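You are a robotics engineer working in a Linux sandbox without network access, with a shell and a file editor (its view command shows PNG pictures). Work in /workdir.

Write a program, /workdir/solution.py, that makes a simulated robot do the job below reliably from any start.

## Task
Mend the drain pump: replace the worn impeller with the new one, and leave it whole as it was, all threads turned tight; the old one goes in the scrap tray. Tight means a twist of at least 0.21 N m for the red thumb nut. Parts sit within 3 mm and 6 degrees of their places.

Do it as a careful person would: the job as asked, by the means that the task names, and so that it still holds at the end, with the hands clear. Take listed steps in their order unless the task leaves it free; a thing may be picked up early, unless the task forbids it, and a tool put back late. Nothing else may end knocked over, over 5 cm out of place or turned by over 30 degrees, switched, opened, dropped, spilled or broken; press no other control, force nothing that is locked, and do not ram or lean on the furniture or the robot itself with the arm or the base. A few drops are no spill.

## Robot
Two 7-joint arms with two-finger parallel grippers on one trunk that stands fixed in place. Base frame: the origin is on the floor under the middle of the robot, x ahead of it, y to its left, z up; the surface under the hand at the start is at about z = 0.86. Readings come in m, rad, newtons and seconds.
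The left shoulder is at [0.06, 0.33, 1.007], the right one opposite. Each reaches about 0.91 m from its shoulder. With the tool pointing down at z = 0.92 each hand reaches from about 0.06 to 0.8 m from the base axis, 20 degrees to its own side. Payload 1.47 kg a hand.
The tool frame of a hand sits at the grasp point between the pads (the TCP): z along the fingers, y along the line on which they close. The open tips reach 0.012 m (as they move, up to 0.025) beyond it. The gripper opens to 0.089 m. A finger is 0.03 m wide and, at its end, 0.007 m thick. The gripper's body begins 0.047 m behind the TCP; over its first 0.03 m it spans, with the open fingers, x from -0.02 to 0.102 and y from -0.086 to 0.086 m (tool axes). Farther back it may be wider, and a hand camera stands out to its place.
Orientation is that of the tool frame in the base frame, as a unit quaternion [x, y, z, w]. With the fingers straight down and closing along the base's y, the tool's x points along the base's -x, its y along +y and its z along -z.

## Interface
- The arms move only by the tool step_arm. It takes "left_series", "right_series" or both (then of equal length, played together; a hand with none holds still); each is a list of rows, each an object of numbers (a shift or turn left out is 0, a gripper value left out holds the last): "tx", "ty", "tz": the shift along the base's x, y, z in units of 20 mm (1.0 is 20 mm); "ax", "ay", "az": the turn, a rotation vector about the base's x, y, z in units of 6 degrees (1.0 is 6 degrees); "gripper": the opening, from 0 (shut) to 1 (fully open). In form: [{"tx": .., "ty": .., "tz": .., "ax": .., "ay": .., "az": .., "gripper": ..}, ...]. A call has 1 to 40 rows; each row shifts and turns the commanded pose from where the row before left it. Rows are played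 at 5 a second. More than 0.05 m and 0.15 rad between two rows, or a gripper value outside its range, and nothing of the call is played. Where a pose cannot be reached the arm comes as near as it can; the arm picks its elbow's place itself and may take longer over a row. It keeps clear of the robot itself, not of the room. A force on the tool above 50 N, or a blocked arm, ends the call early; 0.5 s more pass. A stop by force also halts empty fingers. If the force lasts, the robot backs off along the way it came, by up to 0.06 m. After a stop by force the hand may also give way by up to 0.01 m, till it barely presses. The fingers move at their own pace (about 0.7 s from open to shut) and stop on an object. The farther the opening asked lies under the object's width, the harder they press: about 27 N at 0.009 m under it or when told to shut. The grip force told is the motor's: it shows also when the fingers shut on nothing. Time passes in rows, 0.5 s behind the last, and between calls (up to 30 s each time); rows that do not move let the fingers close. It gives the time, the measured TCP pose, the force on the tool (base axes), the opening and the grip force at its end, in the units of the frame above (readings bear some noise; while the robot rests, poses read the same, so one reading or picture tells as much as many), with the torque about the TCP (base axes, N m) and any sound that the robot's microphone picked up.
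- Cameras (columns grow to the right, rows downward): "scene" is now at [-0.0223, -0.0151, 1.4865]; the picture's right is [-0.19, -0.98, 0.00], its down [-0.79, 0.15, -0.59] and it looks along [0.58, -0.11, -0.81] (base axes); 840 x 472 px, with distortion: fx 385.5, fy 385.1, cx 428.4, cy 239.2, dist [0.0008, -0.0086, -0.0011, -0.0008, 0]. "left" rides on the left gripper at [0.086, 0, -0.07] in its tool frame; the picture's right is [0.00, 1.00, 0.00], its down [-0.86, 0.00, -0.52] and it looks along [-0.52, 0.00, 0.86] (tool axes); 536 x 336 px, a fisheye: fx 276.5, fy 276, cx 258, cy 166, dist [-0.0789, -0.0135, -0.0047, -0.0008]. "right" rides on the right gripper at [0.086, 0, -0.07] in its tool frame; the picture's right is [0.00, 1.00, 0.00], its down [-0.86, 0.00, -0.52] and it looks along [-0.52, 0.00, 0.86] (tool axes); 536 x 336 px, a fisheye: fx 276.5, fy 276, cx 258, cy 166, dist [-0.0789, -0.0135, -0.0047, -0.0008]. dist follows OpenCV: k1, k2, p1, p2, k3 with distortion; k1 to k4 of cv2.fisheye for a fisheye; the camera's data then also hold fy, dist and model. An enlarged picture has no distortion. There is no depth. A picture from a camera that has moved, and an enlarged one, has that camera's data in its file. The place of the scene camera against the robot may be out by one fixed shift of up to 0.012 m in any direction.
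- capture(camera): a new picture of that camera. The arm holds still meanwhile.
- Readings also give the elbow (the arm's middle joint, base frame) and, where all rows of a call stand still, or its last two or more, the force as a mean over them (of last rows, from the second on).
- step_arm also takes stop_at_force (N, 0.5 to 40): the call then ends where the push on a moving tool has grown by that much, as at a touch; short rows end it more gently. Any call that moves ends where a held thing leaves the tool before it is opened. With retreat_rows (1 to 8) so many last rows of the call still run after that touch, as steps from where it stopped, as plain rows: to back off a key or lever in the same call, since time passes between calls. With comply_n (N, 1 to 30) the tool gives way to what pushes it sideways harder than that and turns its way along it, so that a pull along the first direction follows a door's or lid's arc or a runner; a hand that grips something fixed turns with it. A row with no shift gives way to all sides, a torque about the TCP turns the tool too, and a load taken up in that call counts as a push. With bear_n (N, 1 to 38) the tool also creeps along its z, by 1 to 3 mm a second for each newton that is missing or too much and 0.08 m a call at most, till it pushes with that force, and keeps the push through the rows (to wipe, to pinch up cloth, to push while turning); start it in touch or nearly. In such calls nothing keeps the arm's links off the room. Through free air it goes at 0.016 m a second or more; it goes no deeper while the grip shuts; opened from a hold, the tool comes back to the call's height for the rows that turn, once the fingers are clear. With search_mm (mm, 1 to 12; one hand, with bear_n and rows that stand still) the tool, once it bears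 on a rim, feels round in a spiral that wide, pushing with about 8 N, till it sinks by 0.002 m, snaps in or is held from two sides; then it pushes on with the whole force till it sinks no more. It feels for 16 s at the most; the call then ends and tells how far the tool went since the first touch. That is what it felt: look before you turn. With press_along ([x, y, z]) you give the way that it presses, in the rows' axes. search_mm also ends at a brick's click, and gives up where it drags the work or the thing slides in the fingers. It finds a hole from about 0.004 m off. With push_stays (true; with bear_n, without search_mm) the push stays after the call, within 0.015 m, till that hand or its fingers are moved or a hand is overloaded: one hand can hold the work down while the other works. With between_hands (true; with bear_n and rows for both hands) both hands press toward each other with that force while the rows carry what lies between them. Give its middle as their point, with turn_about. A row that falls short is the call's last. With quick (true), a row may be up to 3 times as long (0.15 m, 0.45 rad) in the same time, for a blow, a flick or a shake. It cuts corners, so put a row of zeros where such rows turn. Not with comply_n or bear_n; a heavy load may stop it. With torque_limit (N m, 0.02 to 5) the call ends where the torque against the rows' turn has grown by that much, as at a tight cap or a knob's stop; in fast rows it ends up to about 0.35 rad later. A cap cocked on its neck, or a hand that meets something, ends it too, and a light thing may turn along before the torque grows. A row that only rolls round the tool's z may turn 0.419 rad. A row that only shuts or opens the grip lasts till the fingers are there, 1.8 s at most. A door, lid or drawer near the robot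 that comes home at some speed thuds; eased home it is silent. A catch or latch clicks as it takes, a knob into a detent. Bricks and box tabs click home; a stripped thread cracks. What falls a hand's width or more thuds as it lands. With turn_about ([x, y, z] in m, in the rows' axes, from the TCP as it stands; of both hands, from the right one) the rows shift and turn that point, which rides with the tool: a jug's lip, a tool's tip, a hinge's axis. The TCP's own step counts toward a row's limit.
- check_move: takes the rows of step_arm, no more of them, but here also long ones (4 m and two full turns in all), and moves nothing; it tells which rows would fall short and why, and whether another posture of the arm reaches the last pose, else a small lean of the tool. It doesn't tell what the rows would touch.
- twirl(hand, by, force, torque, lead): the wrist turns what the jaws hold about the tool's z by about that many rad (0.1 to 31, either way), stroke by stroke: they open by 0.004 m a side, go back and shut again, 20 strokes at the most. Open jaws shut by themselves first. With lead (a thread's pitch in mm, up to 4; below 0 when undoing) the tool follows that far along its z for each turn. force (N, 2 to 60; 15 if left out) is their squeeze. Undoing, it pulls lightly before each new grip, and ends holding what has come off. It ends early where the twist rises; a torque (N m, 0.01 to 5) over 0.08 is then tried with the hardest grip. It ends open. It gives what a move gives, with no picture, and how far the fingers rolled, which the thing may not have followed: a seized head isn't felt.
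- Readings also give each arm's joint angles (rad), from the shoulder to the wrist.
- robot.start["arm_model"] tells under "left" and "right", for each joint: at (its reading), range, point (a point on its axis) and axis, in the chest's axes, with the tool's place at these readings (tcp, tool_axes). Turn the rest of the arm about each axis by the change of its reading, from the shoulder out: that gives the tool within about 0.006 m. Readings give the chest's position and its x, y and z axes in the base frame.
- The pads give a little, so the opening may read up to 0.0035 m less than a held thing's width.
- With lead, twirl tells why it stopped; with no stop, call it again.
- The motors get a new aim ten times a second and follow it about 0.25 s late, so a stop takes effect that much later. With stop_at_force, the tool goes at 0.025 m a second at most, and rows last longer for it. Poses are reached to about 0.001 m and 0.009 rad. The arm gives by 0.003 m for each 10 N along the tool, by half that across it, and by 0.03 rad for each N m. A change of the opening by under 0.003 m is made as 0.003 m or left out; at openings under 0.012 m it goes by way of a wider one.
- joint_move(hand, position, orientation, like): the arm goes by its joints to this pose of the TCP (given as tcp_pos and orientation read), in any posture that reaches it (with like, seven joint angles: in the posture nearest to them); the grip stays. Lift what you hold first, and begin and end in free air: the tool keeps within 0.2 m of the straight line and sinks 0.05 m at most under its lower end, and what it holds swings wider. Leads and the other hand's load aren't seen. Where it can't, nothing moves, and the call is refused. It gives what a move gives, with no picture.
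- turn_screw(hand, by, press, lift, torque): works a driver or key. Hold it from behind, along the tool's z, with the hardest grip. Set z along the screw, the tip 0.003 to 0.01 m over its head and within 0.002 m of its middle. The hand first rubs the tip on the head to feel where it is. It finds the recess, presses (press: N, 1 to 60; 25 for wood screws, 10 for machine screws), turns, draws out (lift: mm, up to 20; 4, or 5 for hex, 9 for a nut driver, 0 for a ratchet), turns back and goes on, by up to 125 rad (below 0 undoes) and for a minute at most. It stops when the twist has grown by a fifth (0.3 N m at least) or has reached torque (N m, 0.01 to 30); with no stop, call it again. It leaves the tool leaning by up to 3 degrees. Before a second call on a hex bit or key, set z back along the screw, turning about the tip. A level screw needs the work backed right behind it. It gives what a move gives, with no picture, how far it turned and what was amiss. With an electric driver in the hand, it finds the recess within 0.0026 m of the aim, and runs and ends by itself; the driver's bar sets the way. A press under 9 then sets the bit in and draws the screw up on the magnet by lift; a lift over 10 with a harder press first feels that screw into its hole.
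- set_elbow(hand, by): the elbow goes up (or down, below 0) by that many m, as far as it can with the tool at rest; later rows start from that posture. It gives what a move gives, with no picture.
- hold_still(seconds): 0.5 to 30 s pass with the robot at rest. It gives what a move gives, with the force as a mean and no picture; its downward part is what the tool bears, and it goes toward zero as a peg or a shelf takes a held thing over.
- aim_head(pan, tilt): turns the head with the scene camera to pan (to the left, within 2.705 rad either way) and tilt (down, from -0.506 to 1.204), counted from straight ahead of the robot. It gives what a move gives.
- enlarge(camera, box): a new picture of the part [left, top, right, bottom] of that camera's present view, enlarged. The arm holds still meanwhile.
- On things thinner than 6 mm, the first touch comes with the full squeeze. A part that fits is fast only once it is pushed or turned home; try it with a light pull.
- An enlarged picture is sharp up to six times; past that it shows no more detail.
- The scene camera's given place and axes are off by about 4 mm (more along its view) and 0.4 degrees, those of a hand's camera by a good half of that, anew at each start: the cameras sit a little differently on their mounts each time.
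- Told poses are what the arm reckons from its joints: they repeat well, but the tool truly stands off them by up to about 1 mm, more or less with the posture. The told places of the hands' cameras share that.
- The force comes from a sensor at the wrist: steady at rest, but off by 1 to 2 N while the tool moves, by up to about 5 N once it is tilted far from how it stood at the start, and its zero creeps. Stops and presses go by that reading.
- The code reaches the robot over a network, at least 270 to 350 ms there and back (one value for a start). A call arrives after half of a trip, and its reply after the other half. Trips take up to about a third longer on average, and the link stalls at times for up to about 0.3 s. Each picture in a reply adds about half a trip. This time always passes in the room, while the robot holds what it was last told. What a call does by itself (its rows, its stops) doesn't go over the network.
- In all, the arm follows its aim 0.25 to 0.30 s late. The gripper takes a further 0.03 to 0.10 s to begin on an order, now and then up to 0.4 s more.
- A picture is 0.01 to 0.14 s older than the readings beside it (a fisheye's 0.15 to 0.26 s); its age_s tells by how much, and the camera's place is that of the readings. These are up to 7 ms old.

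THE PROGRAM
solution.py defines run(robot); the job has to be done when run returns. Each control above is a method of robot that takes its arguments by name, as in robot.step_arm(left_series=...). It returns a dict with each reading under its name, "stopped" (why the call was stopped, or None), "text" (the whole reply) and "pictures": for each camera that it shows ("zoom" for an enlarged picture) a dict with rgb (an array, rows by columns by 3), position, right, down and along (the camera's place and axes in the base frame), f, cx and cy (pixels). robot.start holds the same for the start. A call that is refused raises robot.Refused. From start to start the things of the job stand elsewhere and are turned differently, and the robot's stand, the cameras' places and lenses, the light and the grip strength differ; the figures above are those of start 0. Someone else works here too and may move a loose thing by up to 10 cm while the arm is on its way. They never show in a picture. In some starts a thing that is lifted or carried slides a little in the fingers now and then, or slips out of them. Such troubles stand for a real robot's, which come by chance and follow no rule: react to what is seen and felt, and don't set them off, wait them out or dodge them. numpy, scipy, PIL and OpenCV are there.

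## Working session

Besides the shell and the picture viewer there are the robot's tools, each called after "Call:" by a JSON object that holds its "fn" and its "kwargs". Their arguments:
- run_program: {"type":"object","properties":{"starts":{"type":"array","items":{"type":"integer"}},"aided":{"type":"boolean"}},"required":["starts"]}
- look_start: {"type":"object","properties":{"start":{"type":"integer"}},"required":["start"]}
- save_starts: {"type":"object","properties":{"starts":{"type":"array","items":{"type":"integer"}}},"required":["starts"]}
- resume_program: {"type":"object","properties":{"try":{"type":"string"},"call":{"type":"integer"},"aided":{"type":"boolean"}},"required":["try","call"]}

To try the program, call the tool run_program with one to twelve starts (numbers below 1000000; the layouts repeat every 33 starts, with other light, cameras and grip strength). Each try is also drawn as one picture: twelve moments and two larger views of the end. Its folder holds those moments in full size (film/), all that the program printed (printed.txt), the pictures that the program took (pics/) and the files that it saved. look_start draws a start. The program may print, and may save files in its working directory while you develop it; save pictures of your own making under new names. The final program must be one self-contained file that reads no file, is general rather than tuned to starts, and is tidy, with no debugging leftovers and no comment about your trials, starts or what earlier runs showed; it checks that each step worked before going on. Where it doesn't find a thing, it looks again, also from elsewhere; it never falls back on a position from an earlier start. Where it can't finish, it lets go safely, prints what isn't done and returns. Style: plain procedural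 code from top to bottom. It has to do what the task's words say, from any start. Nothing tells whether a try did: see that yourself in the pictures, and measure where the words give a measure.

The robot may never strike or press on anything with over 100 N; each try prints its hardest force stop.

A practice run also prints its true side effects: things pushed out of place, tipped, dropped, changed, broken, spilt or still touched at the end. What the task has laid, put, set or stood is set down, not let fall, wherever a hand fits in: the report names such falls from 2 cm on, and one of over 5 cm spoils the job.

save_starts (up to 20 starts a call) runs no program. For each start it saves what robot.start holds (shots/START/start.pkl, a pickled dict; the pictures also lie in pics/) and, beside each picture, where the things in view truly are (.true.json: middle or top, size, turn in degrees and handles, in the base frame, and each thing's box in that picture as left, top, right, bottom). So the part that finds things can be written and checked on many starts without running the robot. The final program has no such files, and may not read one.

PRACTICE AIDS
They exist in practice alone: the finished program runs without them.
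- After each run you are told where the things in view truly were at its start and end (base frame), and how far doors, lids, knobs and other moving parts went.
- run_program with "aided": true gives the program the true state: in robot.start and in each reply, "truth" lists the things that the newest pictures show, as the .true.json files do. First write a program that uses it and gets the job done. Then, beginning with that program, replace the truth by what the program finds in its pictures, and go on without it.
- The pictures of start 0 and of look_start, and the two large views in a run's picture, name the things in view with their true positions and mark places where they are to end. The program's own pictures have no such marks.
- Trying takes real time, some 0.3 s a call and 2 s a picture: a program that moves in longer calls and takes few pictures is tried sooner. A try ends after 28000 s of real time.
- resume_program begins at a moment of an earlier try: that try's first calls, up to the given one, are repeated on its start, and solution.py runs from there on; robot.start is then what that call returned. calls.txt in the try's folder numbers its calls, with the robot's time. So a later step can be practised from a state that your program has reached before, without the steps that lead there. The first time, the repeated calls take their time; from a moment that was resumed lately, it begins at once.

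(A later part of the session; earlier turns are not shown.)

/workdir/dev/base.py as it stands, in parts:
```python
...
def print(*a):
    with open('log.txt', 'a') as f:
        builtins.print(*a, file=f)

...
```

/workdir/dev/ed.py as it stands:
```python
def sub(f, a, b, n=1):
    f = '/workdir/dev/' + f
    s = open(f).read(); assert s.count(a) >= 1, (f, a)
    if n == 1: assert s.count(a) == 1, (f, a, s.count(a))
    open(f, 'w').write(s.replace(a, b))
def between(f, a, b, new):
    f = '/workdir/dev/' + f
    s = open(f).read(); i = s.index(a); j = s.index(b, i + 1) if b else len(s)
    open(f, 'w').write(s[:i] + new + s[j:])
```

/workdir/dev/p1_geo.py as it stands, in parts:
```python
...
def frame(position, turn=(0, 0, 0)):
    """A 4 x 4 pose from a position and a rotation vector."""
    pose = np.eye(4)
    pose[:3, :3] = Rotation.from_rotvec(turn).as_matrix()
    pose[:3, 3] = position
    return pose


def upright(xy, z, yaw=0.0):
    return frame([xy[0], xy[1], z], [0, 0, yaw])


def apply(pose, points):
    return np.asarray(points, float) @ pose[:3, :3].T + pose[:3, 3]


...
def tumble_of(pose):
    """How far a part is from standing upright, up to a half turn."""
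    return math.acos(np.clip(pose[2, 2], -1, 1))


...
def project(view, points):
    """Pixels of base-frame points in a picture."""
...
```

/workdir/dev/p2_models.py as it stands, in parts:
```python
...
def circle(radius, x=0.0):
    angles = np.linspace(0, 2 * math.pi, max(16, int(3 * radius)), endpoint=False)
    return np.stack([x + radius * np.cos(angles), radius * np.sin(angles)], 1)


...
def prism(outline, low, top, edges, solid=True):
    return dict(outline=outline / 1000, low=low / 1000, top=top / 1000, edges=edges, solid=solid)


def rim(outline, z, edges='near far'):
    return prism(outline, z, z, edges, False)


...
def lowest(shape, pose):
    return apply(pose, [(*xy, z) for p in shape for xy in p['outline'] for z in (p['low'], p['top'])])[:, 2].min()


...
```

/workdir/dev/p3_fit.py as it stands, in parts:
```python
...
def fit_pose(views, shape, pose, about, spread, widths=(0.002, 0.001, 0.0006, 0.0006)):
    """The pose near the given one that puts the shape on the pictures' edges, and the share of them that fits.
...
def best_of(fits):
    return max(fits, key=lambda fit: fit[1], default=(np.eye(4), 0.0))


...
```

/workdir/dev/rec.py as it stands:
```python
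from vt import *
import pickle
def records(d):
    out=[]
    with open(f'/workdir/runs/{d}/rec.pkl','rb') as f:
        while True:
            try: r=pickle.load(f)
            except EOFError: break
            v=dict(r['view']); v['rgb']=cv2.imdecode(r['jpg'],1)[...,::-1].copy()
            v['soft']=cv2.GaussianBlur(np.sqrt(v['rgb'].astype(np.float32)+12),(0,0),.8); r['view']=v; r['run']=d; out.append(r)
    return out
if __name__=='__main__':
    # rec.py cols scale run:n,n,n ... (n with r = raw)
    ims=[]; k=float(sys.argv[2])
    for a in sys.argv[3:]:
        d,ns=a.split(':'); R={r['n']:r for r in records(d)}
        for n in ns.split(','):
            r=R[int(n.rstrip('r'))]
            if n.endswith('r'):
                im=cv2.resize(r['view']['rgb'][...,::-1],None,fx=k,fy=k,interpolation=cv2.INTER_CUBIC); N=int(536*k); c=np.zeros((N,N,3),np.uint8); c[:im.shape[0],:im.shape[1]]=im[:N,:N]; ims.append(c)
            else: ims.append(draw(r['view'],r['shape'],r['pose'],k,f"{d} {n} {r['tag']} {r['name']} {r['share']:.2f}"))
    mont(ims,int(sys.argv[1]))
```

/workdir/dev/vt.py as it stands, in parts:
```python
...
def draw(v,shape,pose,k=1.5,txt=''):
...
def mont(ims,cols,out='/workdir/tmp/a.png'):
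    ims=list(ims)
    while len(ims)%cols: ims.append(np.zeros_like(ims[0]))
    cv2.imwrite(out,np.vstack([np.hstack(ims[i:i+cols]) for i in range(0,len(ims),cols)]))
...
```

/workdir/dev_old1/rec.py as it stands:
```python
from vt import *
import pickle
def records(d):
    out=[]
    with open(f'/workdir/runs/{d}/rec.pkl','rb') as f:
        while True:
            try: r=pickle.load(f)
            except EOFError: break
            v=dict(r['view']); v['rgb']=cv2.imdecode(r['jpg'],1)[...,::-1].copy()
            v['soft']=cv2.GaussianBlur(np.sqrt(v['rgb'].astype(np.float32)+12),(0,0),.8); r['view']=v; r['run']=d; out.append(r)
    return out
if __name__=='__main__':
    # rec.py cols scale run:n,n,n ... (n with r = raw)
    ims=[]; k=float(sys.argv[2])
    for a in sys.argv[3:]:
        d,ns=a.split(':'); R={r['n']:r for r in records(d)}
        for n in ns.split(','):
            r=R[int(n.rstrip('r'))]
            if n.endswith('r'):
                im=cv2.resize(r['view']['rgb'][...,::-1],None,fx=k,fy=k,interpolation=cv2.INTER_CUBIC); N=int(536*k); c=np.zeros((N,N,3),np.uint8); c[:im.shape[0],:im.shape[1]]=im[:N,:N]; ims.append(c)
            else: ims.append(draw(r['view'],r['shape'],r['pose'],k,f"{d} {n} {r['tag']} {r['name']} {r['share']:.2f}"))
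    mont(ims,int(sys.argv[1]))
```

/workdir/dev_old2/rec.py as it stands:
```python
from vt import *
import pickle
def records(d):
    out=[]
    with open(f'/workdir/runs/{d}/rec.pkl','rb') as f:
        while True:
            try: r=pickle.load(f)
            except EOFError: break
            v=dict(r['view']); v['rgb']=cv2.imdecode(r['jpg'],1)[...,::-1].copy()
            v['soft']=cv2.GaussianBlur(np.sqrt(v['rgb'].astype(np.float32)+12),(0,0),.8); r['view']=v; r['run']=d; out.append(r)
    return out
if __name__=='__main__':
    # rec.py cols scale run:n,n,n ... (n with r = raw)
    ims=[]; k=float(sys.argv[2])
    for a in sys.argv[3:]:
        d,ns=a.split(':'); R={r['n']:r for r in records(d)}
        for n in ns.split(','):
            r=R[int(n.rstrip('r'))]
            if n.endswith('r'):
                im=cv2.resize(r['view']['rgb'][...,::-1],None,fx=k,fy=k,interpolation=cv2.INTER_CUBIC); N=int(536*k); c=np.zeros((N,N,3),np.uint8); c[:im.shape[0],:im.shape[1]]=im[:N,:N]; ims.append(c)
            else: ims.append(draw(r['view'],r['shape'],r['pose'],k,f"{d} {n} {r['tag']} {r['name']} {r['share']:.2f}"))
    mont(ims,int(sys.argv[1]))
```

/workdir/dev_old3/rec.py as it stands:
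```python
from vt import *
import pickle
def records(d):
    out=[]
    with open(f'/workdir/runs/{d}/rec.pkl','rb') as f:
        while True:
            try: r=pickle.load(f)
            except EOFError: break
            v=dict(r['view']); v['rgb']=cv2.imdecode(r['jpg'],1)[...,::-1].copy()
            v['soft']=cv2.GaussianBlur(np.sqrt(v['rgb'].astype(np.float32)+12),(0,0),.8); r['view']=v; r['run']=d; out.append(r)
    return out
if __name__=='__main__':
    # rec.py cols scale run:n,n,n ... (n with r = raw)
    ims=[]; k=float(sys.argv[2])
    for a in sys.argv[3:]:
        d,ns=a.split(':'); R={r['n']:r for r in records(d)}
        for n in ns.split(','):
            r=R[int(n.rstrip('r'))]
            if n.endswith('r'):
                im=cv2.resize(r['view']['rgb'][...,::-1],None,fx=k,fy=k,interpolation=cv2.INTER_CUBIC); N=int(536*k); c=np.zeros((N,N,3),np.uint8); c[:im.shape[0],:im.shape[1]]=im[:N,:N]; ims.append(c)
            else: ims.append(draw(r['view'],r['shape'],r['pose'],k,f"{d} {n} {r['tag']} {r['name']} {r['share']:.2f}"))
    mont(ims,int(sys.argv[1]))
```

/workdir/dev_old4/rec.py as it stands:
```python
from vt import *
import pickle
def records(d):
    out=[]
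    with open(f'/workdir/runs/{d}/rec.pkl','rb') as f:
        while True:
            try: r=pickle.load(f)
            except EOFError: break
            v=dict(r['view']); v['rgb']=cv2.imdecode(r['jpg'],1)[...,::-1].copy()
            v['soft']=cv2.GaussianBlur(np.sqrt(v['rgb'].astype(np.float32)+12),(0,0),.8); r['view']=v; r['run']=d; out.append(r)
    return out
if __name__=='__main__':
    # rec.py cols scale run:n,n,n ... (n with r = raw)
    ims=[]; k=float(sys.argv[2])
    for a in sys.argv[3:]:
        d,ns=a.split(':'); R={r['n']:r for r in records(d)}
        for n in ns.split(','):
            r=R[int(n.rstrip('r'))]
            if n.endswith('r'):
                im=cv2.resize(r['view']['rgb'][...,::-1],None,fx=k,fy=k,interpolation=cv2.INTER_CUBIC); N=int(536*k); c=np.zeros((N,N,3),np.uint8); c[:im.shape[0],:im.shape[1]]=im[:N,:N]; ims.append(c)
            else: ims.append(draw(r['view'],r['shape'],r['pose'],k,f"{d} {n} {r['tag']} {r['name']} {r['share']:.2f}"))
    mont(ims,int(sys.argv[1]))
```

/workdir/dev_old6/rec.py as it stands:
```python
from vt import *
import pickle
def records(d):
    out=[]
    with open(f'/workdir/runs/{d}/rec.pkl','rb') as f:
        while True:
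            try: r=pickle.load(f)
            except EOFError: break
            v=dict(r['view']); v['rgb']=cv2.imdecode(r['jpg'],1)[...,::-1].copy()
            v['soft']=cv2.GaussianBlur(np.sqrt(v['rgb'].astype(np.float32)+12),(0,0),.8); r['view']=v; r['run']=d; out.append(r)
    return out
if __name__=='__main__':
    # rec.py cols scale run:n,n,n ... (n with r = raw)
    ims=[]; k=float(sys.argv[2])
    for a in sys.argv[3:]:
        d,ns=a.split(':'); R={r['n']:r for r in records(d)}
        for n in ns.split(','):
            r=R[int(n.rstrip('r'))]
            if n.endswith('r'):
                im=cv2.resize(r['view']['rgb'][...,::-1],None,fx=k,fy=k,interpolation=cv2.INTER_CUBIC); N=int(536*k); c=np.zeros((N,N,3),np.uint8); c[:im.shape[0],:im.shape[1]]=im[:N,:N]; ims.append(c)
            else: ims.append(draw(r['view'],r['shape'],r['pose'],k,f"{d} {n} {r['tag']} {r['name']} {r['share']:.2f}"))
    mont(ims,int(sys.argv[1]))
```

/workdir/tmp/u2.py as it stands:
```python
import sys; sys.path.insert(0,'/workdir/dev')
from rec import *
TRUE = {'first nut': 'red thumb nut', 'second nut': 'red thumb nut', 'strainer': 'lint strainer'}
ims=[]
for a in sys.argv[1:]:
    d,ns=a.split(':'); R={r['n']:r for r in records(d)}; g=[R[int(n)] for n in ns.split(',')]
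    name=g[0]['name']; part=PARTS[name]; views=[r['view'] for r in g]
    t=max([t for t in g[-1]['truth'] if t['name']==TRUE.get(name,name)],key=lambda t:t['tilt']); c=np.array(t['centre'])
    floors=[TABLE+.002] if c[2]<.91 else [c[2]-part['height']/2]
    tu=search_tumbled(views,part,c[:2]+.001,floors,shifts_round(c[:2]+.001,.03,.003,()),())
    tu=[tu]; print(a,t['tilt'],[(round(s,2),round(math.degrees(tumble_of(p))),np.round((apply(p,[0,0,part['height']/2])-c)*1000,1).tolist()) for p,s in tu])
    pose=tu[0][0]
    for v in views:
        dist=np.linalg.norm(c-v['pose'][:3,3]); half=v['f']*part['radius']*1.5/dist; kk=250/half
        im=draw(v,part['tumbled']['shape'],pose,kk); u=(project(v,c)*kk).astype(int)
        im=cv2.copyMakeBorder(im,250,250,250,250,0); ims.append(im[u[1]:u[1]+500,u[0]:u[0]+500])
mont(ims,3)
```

View /workdir/tmp/a.png

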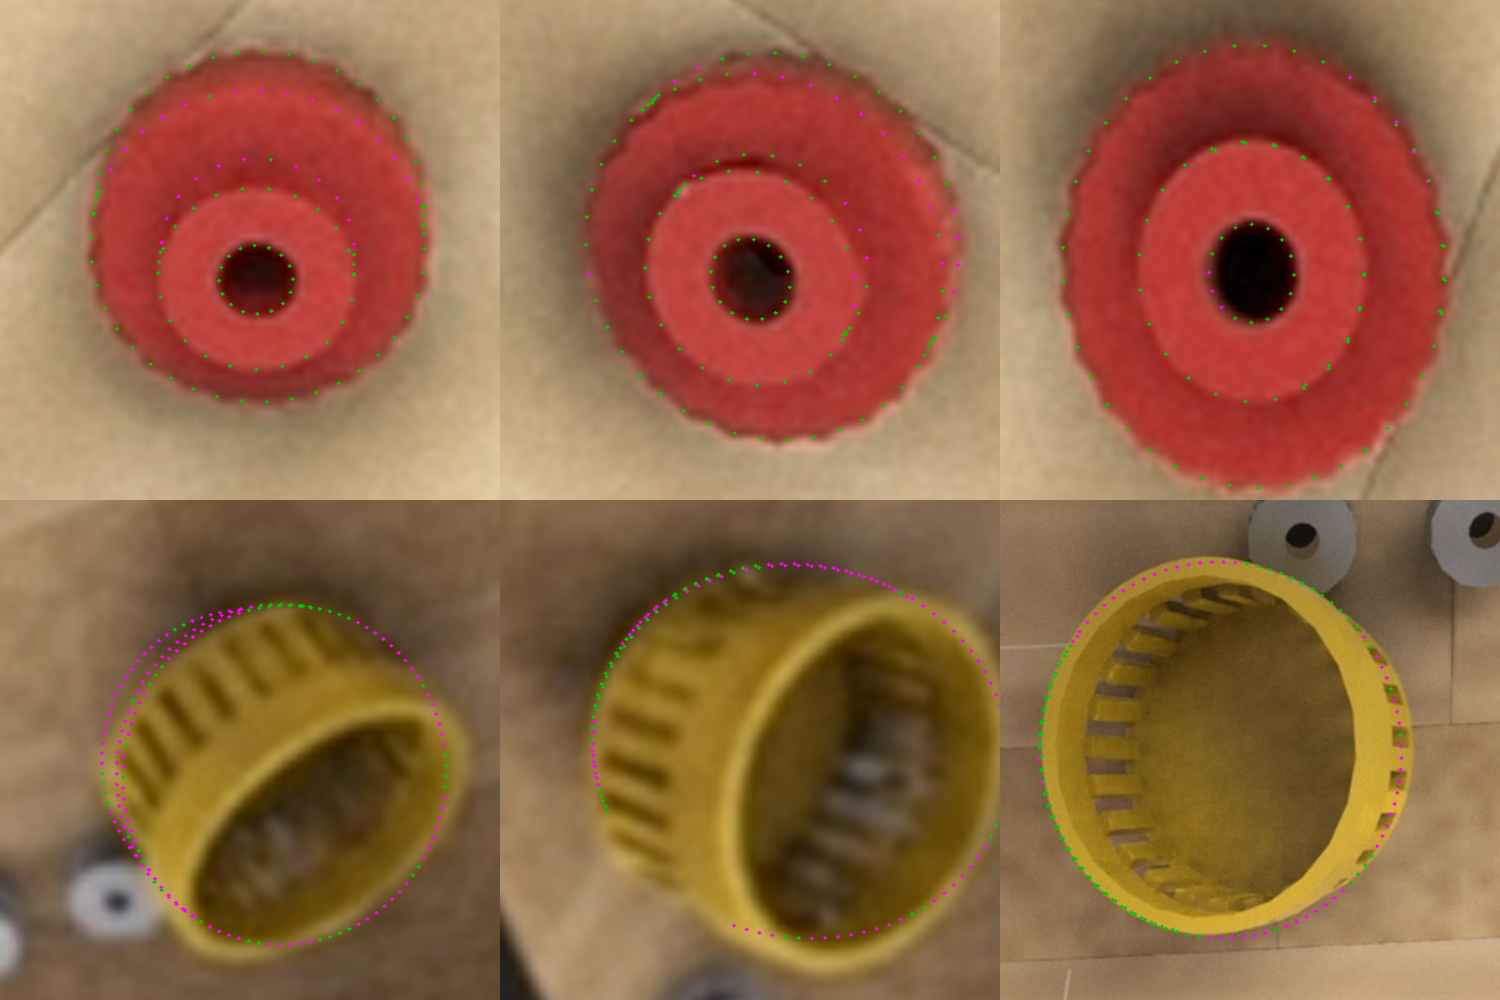

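```bash
cd /workdir; cat > tmp/u3.py <<'EOF'
import sys; sys.path.insert(0,'/workdir/dev')
from rec import *
R={r['n']:r for r in records('030_start157')}; g=[R[n] for n in (56,58,61)]
views=[r['view'] for r in g]
t=[t for t in g[-1]['truth'] if t['name']=='lint strainer'][0]; print(t); c=np.array(t['centre'])
best=None
for ro,ri,rt,zt in [(33,29,31.1,31.8),(32,28,31.1,31.8),(32.5,28.5,32,31),(32,28,32,31),(33,29,33,31),(31.5,27.5,31.5,31)]:
    shape=[rim(circle(ro),0),rim(circle(ri),0),prism(circle(rt),0.2,zt,'near far sides'),prism(circle(8.05),31.8,45,'near far sides')]
    fits=[]
    for yaw in range(0,360,15):
        p=upright(c[:2],c[2],math.radians(yaw))@frame([0,0,0],[0,math.radians(150),0]); 
        fits.append(fit_pose(views,shape,p@frame([0,0,-.023]),p,[.01,.01,.01,.15,.15,1e-5],(.004,.002,.001,.0006)))
    p,s=best_of(fits); print(ro,ri,rt,zt,round(s,2),math.degrees(tumble_of(p)),lowest(shape,p),apply(p,[0,0,.023])-c)
    if best is None or s>best[1]: best=(p,s,shape)
pose,s,shape=best; ims=[]
for v in views:
    dist=np.linalg.norm(c-v['pose'][:3,3]); half=v['f']*.034*1.5/dist; kk=250/half
    im=draw(v,shape,pose,kk); u=(project(v,c)*kk).astype(int)
    im=cv2.copyMakeBorder(im,250,250,250,250,0); ims.append(im[u[1]:u[1]+500,u[0]:u[0]+500])
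H=[r for r in R.values() if r['name']=='strainer' and r['tag'] in('hold','glance')][:3]
ims+=[draw(r['view'],r['shape'],r['pose'],500/536)[:500,:500] for r in H]
ims=[cv2.resize(i,(500,500)) for i in ims]
mont(ims,3)
EOF
python tmp/u3.py
```

```text
{'name': 'lint strainer', 'centre': [0.553, -0.138, 0.883], 'size': [0.067, 0.067, 0.046], 'yaw': -171.0, 'tilt': 150, 'foot_top_z': [0.84, 0.927]}
33 29 31.1 31.8 0.74 150.47356342392064 0.8607787992080649 [-1.00636521e-05  1.43120399e-03  8.85020858e-04]
32 28 31.1 31.8 0.71 151.53154657262218 0.8617771007259175 [-0.00033639  0.001687    0.00195356]
32.5 28.5 32 31 0.75 151.18560938903764 0.8613780107917051 [-0.00018368  0.0016339   0.00153191]
32 28 32 31 0.74 151.80539806060176 0.8617887342503587 [-0.00037075  0.00184356  0.00198083]
33 29 33 31 0.74 150.99462577602662 0.8610101186388823 [0.00016374 0.00192563 0.00114095]
31.5 27.5 31.5 31 0.68 151.50521689272074 0.8622340198233645 [-0.00058368  0.00171328  0.00240479]
```

View /workdir/tmp/a.png

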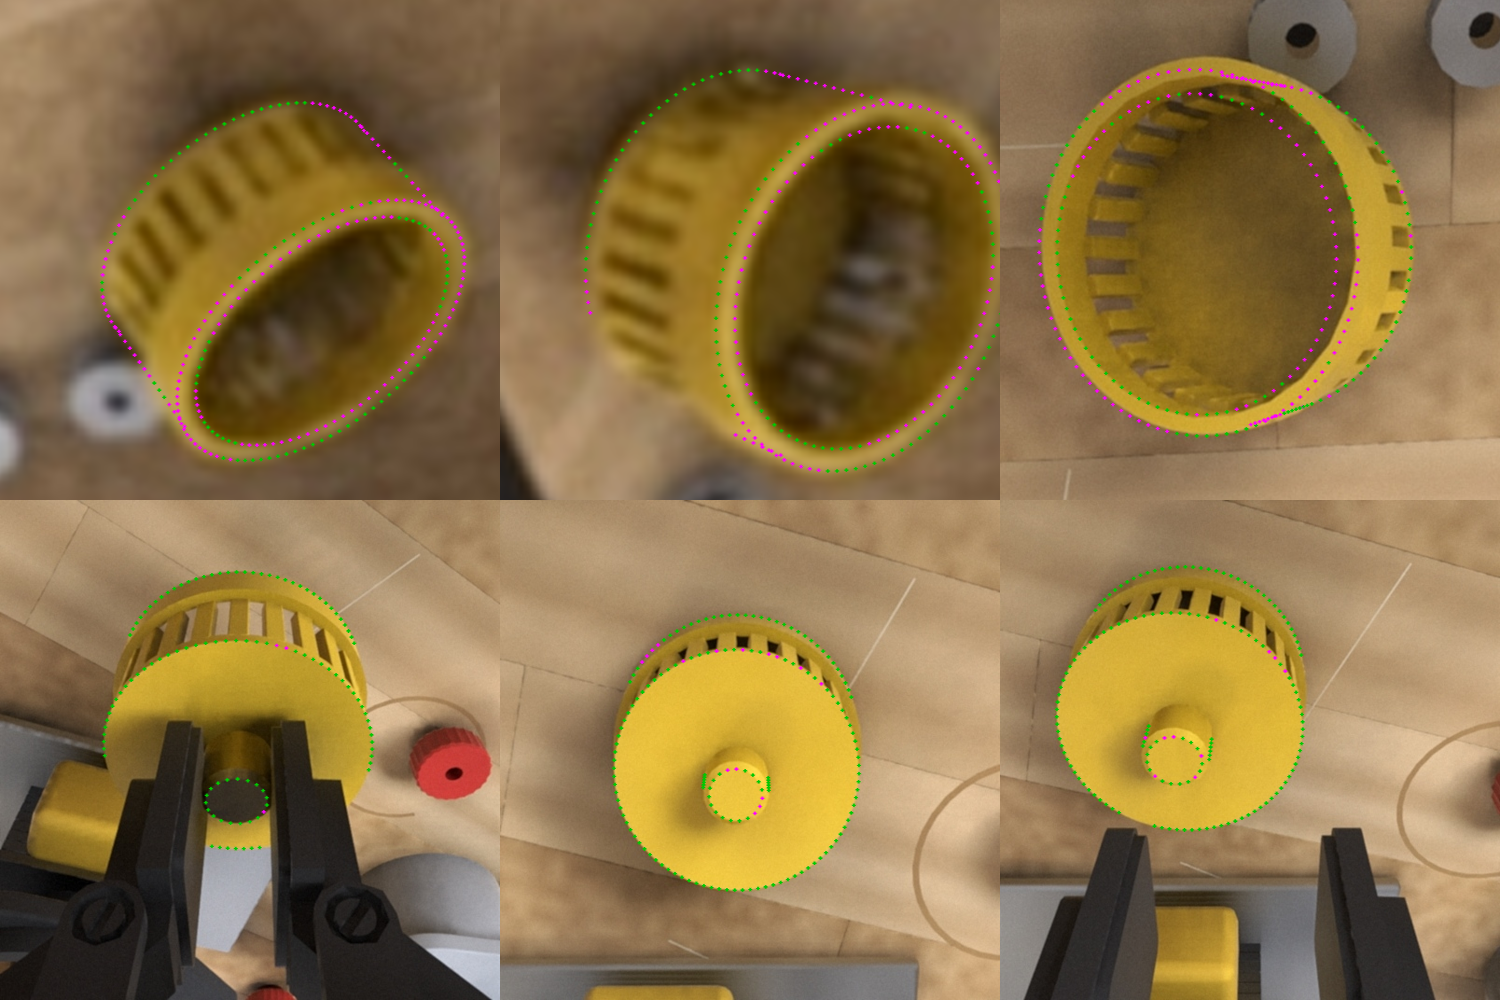

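```bash
cd /workdir/dev && python - <<'EOF'
from ed import *
between('p2_models.py', 'def lathed', 'def lowest', '')
between('p2_models.py', 'TUMBLED_NUT =', 'NUT_FACTS =', '''TUMBLED_NUT = dict(shape=[prism(circle(7.95), 0, 6, 'sides'), prism(circle(13.85), 6, 15.2, 'far foot sides'),
                          rim(circle(7.95), 0), rim(circle(3), 0), rim(circle(3), 16)],
                   rests=(42, 90, 180), waist=0.0105, opening=0.04)
TUMBLED_STRAINER = dict(shape=[prism(circle(33.4), 0, 10, 'foot sides'), prism(circle(31.1), 10, 31.8, 'far sides'),
                               prism(circle(8.05), 31.8, 45, 'far sides'), rim(circle(30.2), 0)],
                        rests=(95, 150), waist=0.008, width=0.066, opening=0.084)
TUMBLED_IMPELLER = dict(shape=[prism(circle(27.1), 0, 3, 'far foot'), prism(circle(6.95), 3, 25, 'far sides')],
                        rests=(135,), waist=0.002, width=0.054, opening=0.072, period=0)
''')
EOF
cd /workdir; python tmp/u2.py 038_start267:65,66,67 030_start157:56,58,61 038_start284:63 030_start157:61 030_start157:60
OMP_NUM_THREADS=1 timeout 500 python tmp/u1.py | tail -n +2 | awk '{print $1,$2,$(NF-6),$(NF-5),$(NF-3),$(NF-1)}' | sed 's/_start/_/; s/true=//; s/z=//' | sort -k3,3n -s | paste - - 
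```

```text
038_start267:65,66,67 180 [(0.96, 180, [0.5, -1.0, -0.2])]
030_start157:56,58,61 150 [(0.82, 149, [-1.2, 0.9, 0.0])]
038_start284:63 90 [(0.92, 86, [-0.6, 0.6, 2.7])]
030_start157:61 150 [(0.99, 150, [-0.3, 0.5, 0.7])]
030_start157:60 150 [(0.87, 147, [5.9, -2.0, -5.3])]
029_125 <12> 0 0.995 0.88@0/1 0.63@41/2	029_129 <88> 0 0.995 0.83@0/0 0.79@40/2
029_132 <26> 0 0.953 0.82@0/1 0.28@82/2	029_132 <73> 0 0.995 0.80@1/1 0.73@35/1
029_133 <17> 0 1.001 0.92@0/1 0.65@39/3	029_134 <12> 0 1.001 0.96@0/0 0.60@36/1
029_134 <12> 0 0.995 0.92@0/1 0.72@36/1	029_134 <24> 0 0.953 0.84@0/0 0.38@102/11
029_139 <21> 0 0.953 0.84@0/1 0.35@103/11	029_139 <27> 0 0.949 0.92@0/1 0.52@132/4
029_146 <12> 0 0.995 0.83@1/1 0.80@39/2	029_146 <15> 0 0.995 0.80@0/1 0.79@40/2
029_146 <18> 0 0.995 0.80@0/1 0.80@39/2	029_148 <12> 0 1.001 0.82@3/0 0.59@39/1
029_148 <12> 0 0.995 0.90@1/1 0.80@29/1	029_149 <15> 0 0.868 0.85@2/3 0.73@47/4
029_149 <15> 0 1.001 0.86@0/1 0.50@173/5	029_153 <12> 0 1.001 0.83@1/1 0.56@32/1
029_153 <12> 0 0.995 0.82@0/1 0.78@40/1	029_157 <15> 0 1.001 0.88@1/1 0.55@175/5
029_163 <21> 0 0.953 0.80@0/1 0.44@98/21	029_163 <51> 0 0.883 0.87@0/1 0.51@162/18
030_125 <12> 0 1.001 0.84@1/0 0.58@176/5	030_125 <12> 0 0.995 0.89@0/1 0.75@41/2
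030_133 <15> 0 0.868 0.89@1/1 0.61@45/1	030_133 <15> 0 1.001 0.89@0/1 0.68@42/2
030_133 <29> 0 0.953 0.89@1/1 0.32@91/10	030_133 <39> 0 0.873 0.84@0/1 0.55@151/13
030_134 <12> 0 1.001 0.96@0/0 0.60@38/2	030_134 <12> 0 0.995 0.88@0/1 0.74@39/2
030_134 <50> 0 0.883 0.89@0/0 0.34@100/23	030_134 <80> 0 0.995 0.91@0/1 0.64@39/1
030_134 <83> 0 0.995 0.96@0/1 0.57@43/2	030_148 <33> 0 0.877 0.95@0/1 0.45@143/43
030_149 <12> 0 1.001 0.82@3/2 0.61@175/6	030_149 <12> 0 0.995 0.85@1/1 0.81@38/1
030_149 <38> 0 0.873 0.61@3/9 0.41@134/35	030_153 <12> 0 1.001 0.88@1/1 0.58@176/5
030_153 <12> 0 0.995 0.80@3/1 0.72@45/2	030_153 <26> 0 0.953 0.87@1/1 0.29@152/10
030_171 <18> 0 0.868 0.85@2/1 0.65@53/2	030_180 <34> 0 0.877 0.49@6/6 0.44@128/28
030_180 <63> 0 0.868 0.80@3/1 0.87@180/33	030_187 <12> 0 1.001 0.80@2/1 0.51@178/5
030_187 <12> 0 0.995 0.90@0/1 0.87@39/2	030_187 <20> 0 0.868 0.83@1/1 0.60@33/5
030_187 <45> 0 0.883 0.90@0/1 0.36@137/13	030_187 <48> 0 0.883 0.88@0/1 0.41@163/10
030_193 <12> 0 1.001 0.87@1/0 0.58@175/5	030_193 <12> 0 0.995 0.78@1/1 0.80@41/2
030_193 <20> 0 0.868 0.88@1/2 0.70@52/3	030_193 <23> 0 0.868 0.95@1/1 0.64@50/2
030_187 <20> 13 1.009 0.82@13/1 0.58@167/6	029_146 <12> 180 0.995 0.64@0/5 0.92@179/1
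029_146 <15> 180 0.995 0.59@4/5 0.91@179/1	029_146 <18> 180 0.995 0.65@1/5 0.93@180/1
030_148 <54> 180 0.868 0.65@14/3 0.92@179/1	030_148 <57> 180 0.868 0.70@1/5 0.93@180/1
030_148 <67> 180 0.995 0.47@2/5 0.92@179/1	030_153 <91> 180 0.868 0.65@3/7 0.87@179/1
030_180 <63> 180 0.868 0.80@2/32 0.88@180/1	038_267 <65> 180 0.868 0.77@1/5 0.96@180/1
```

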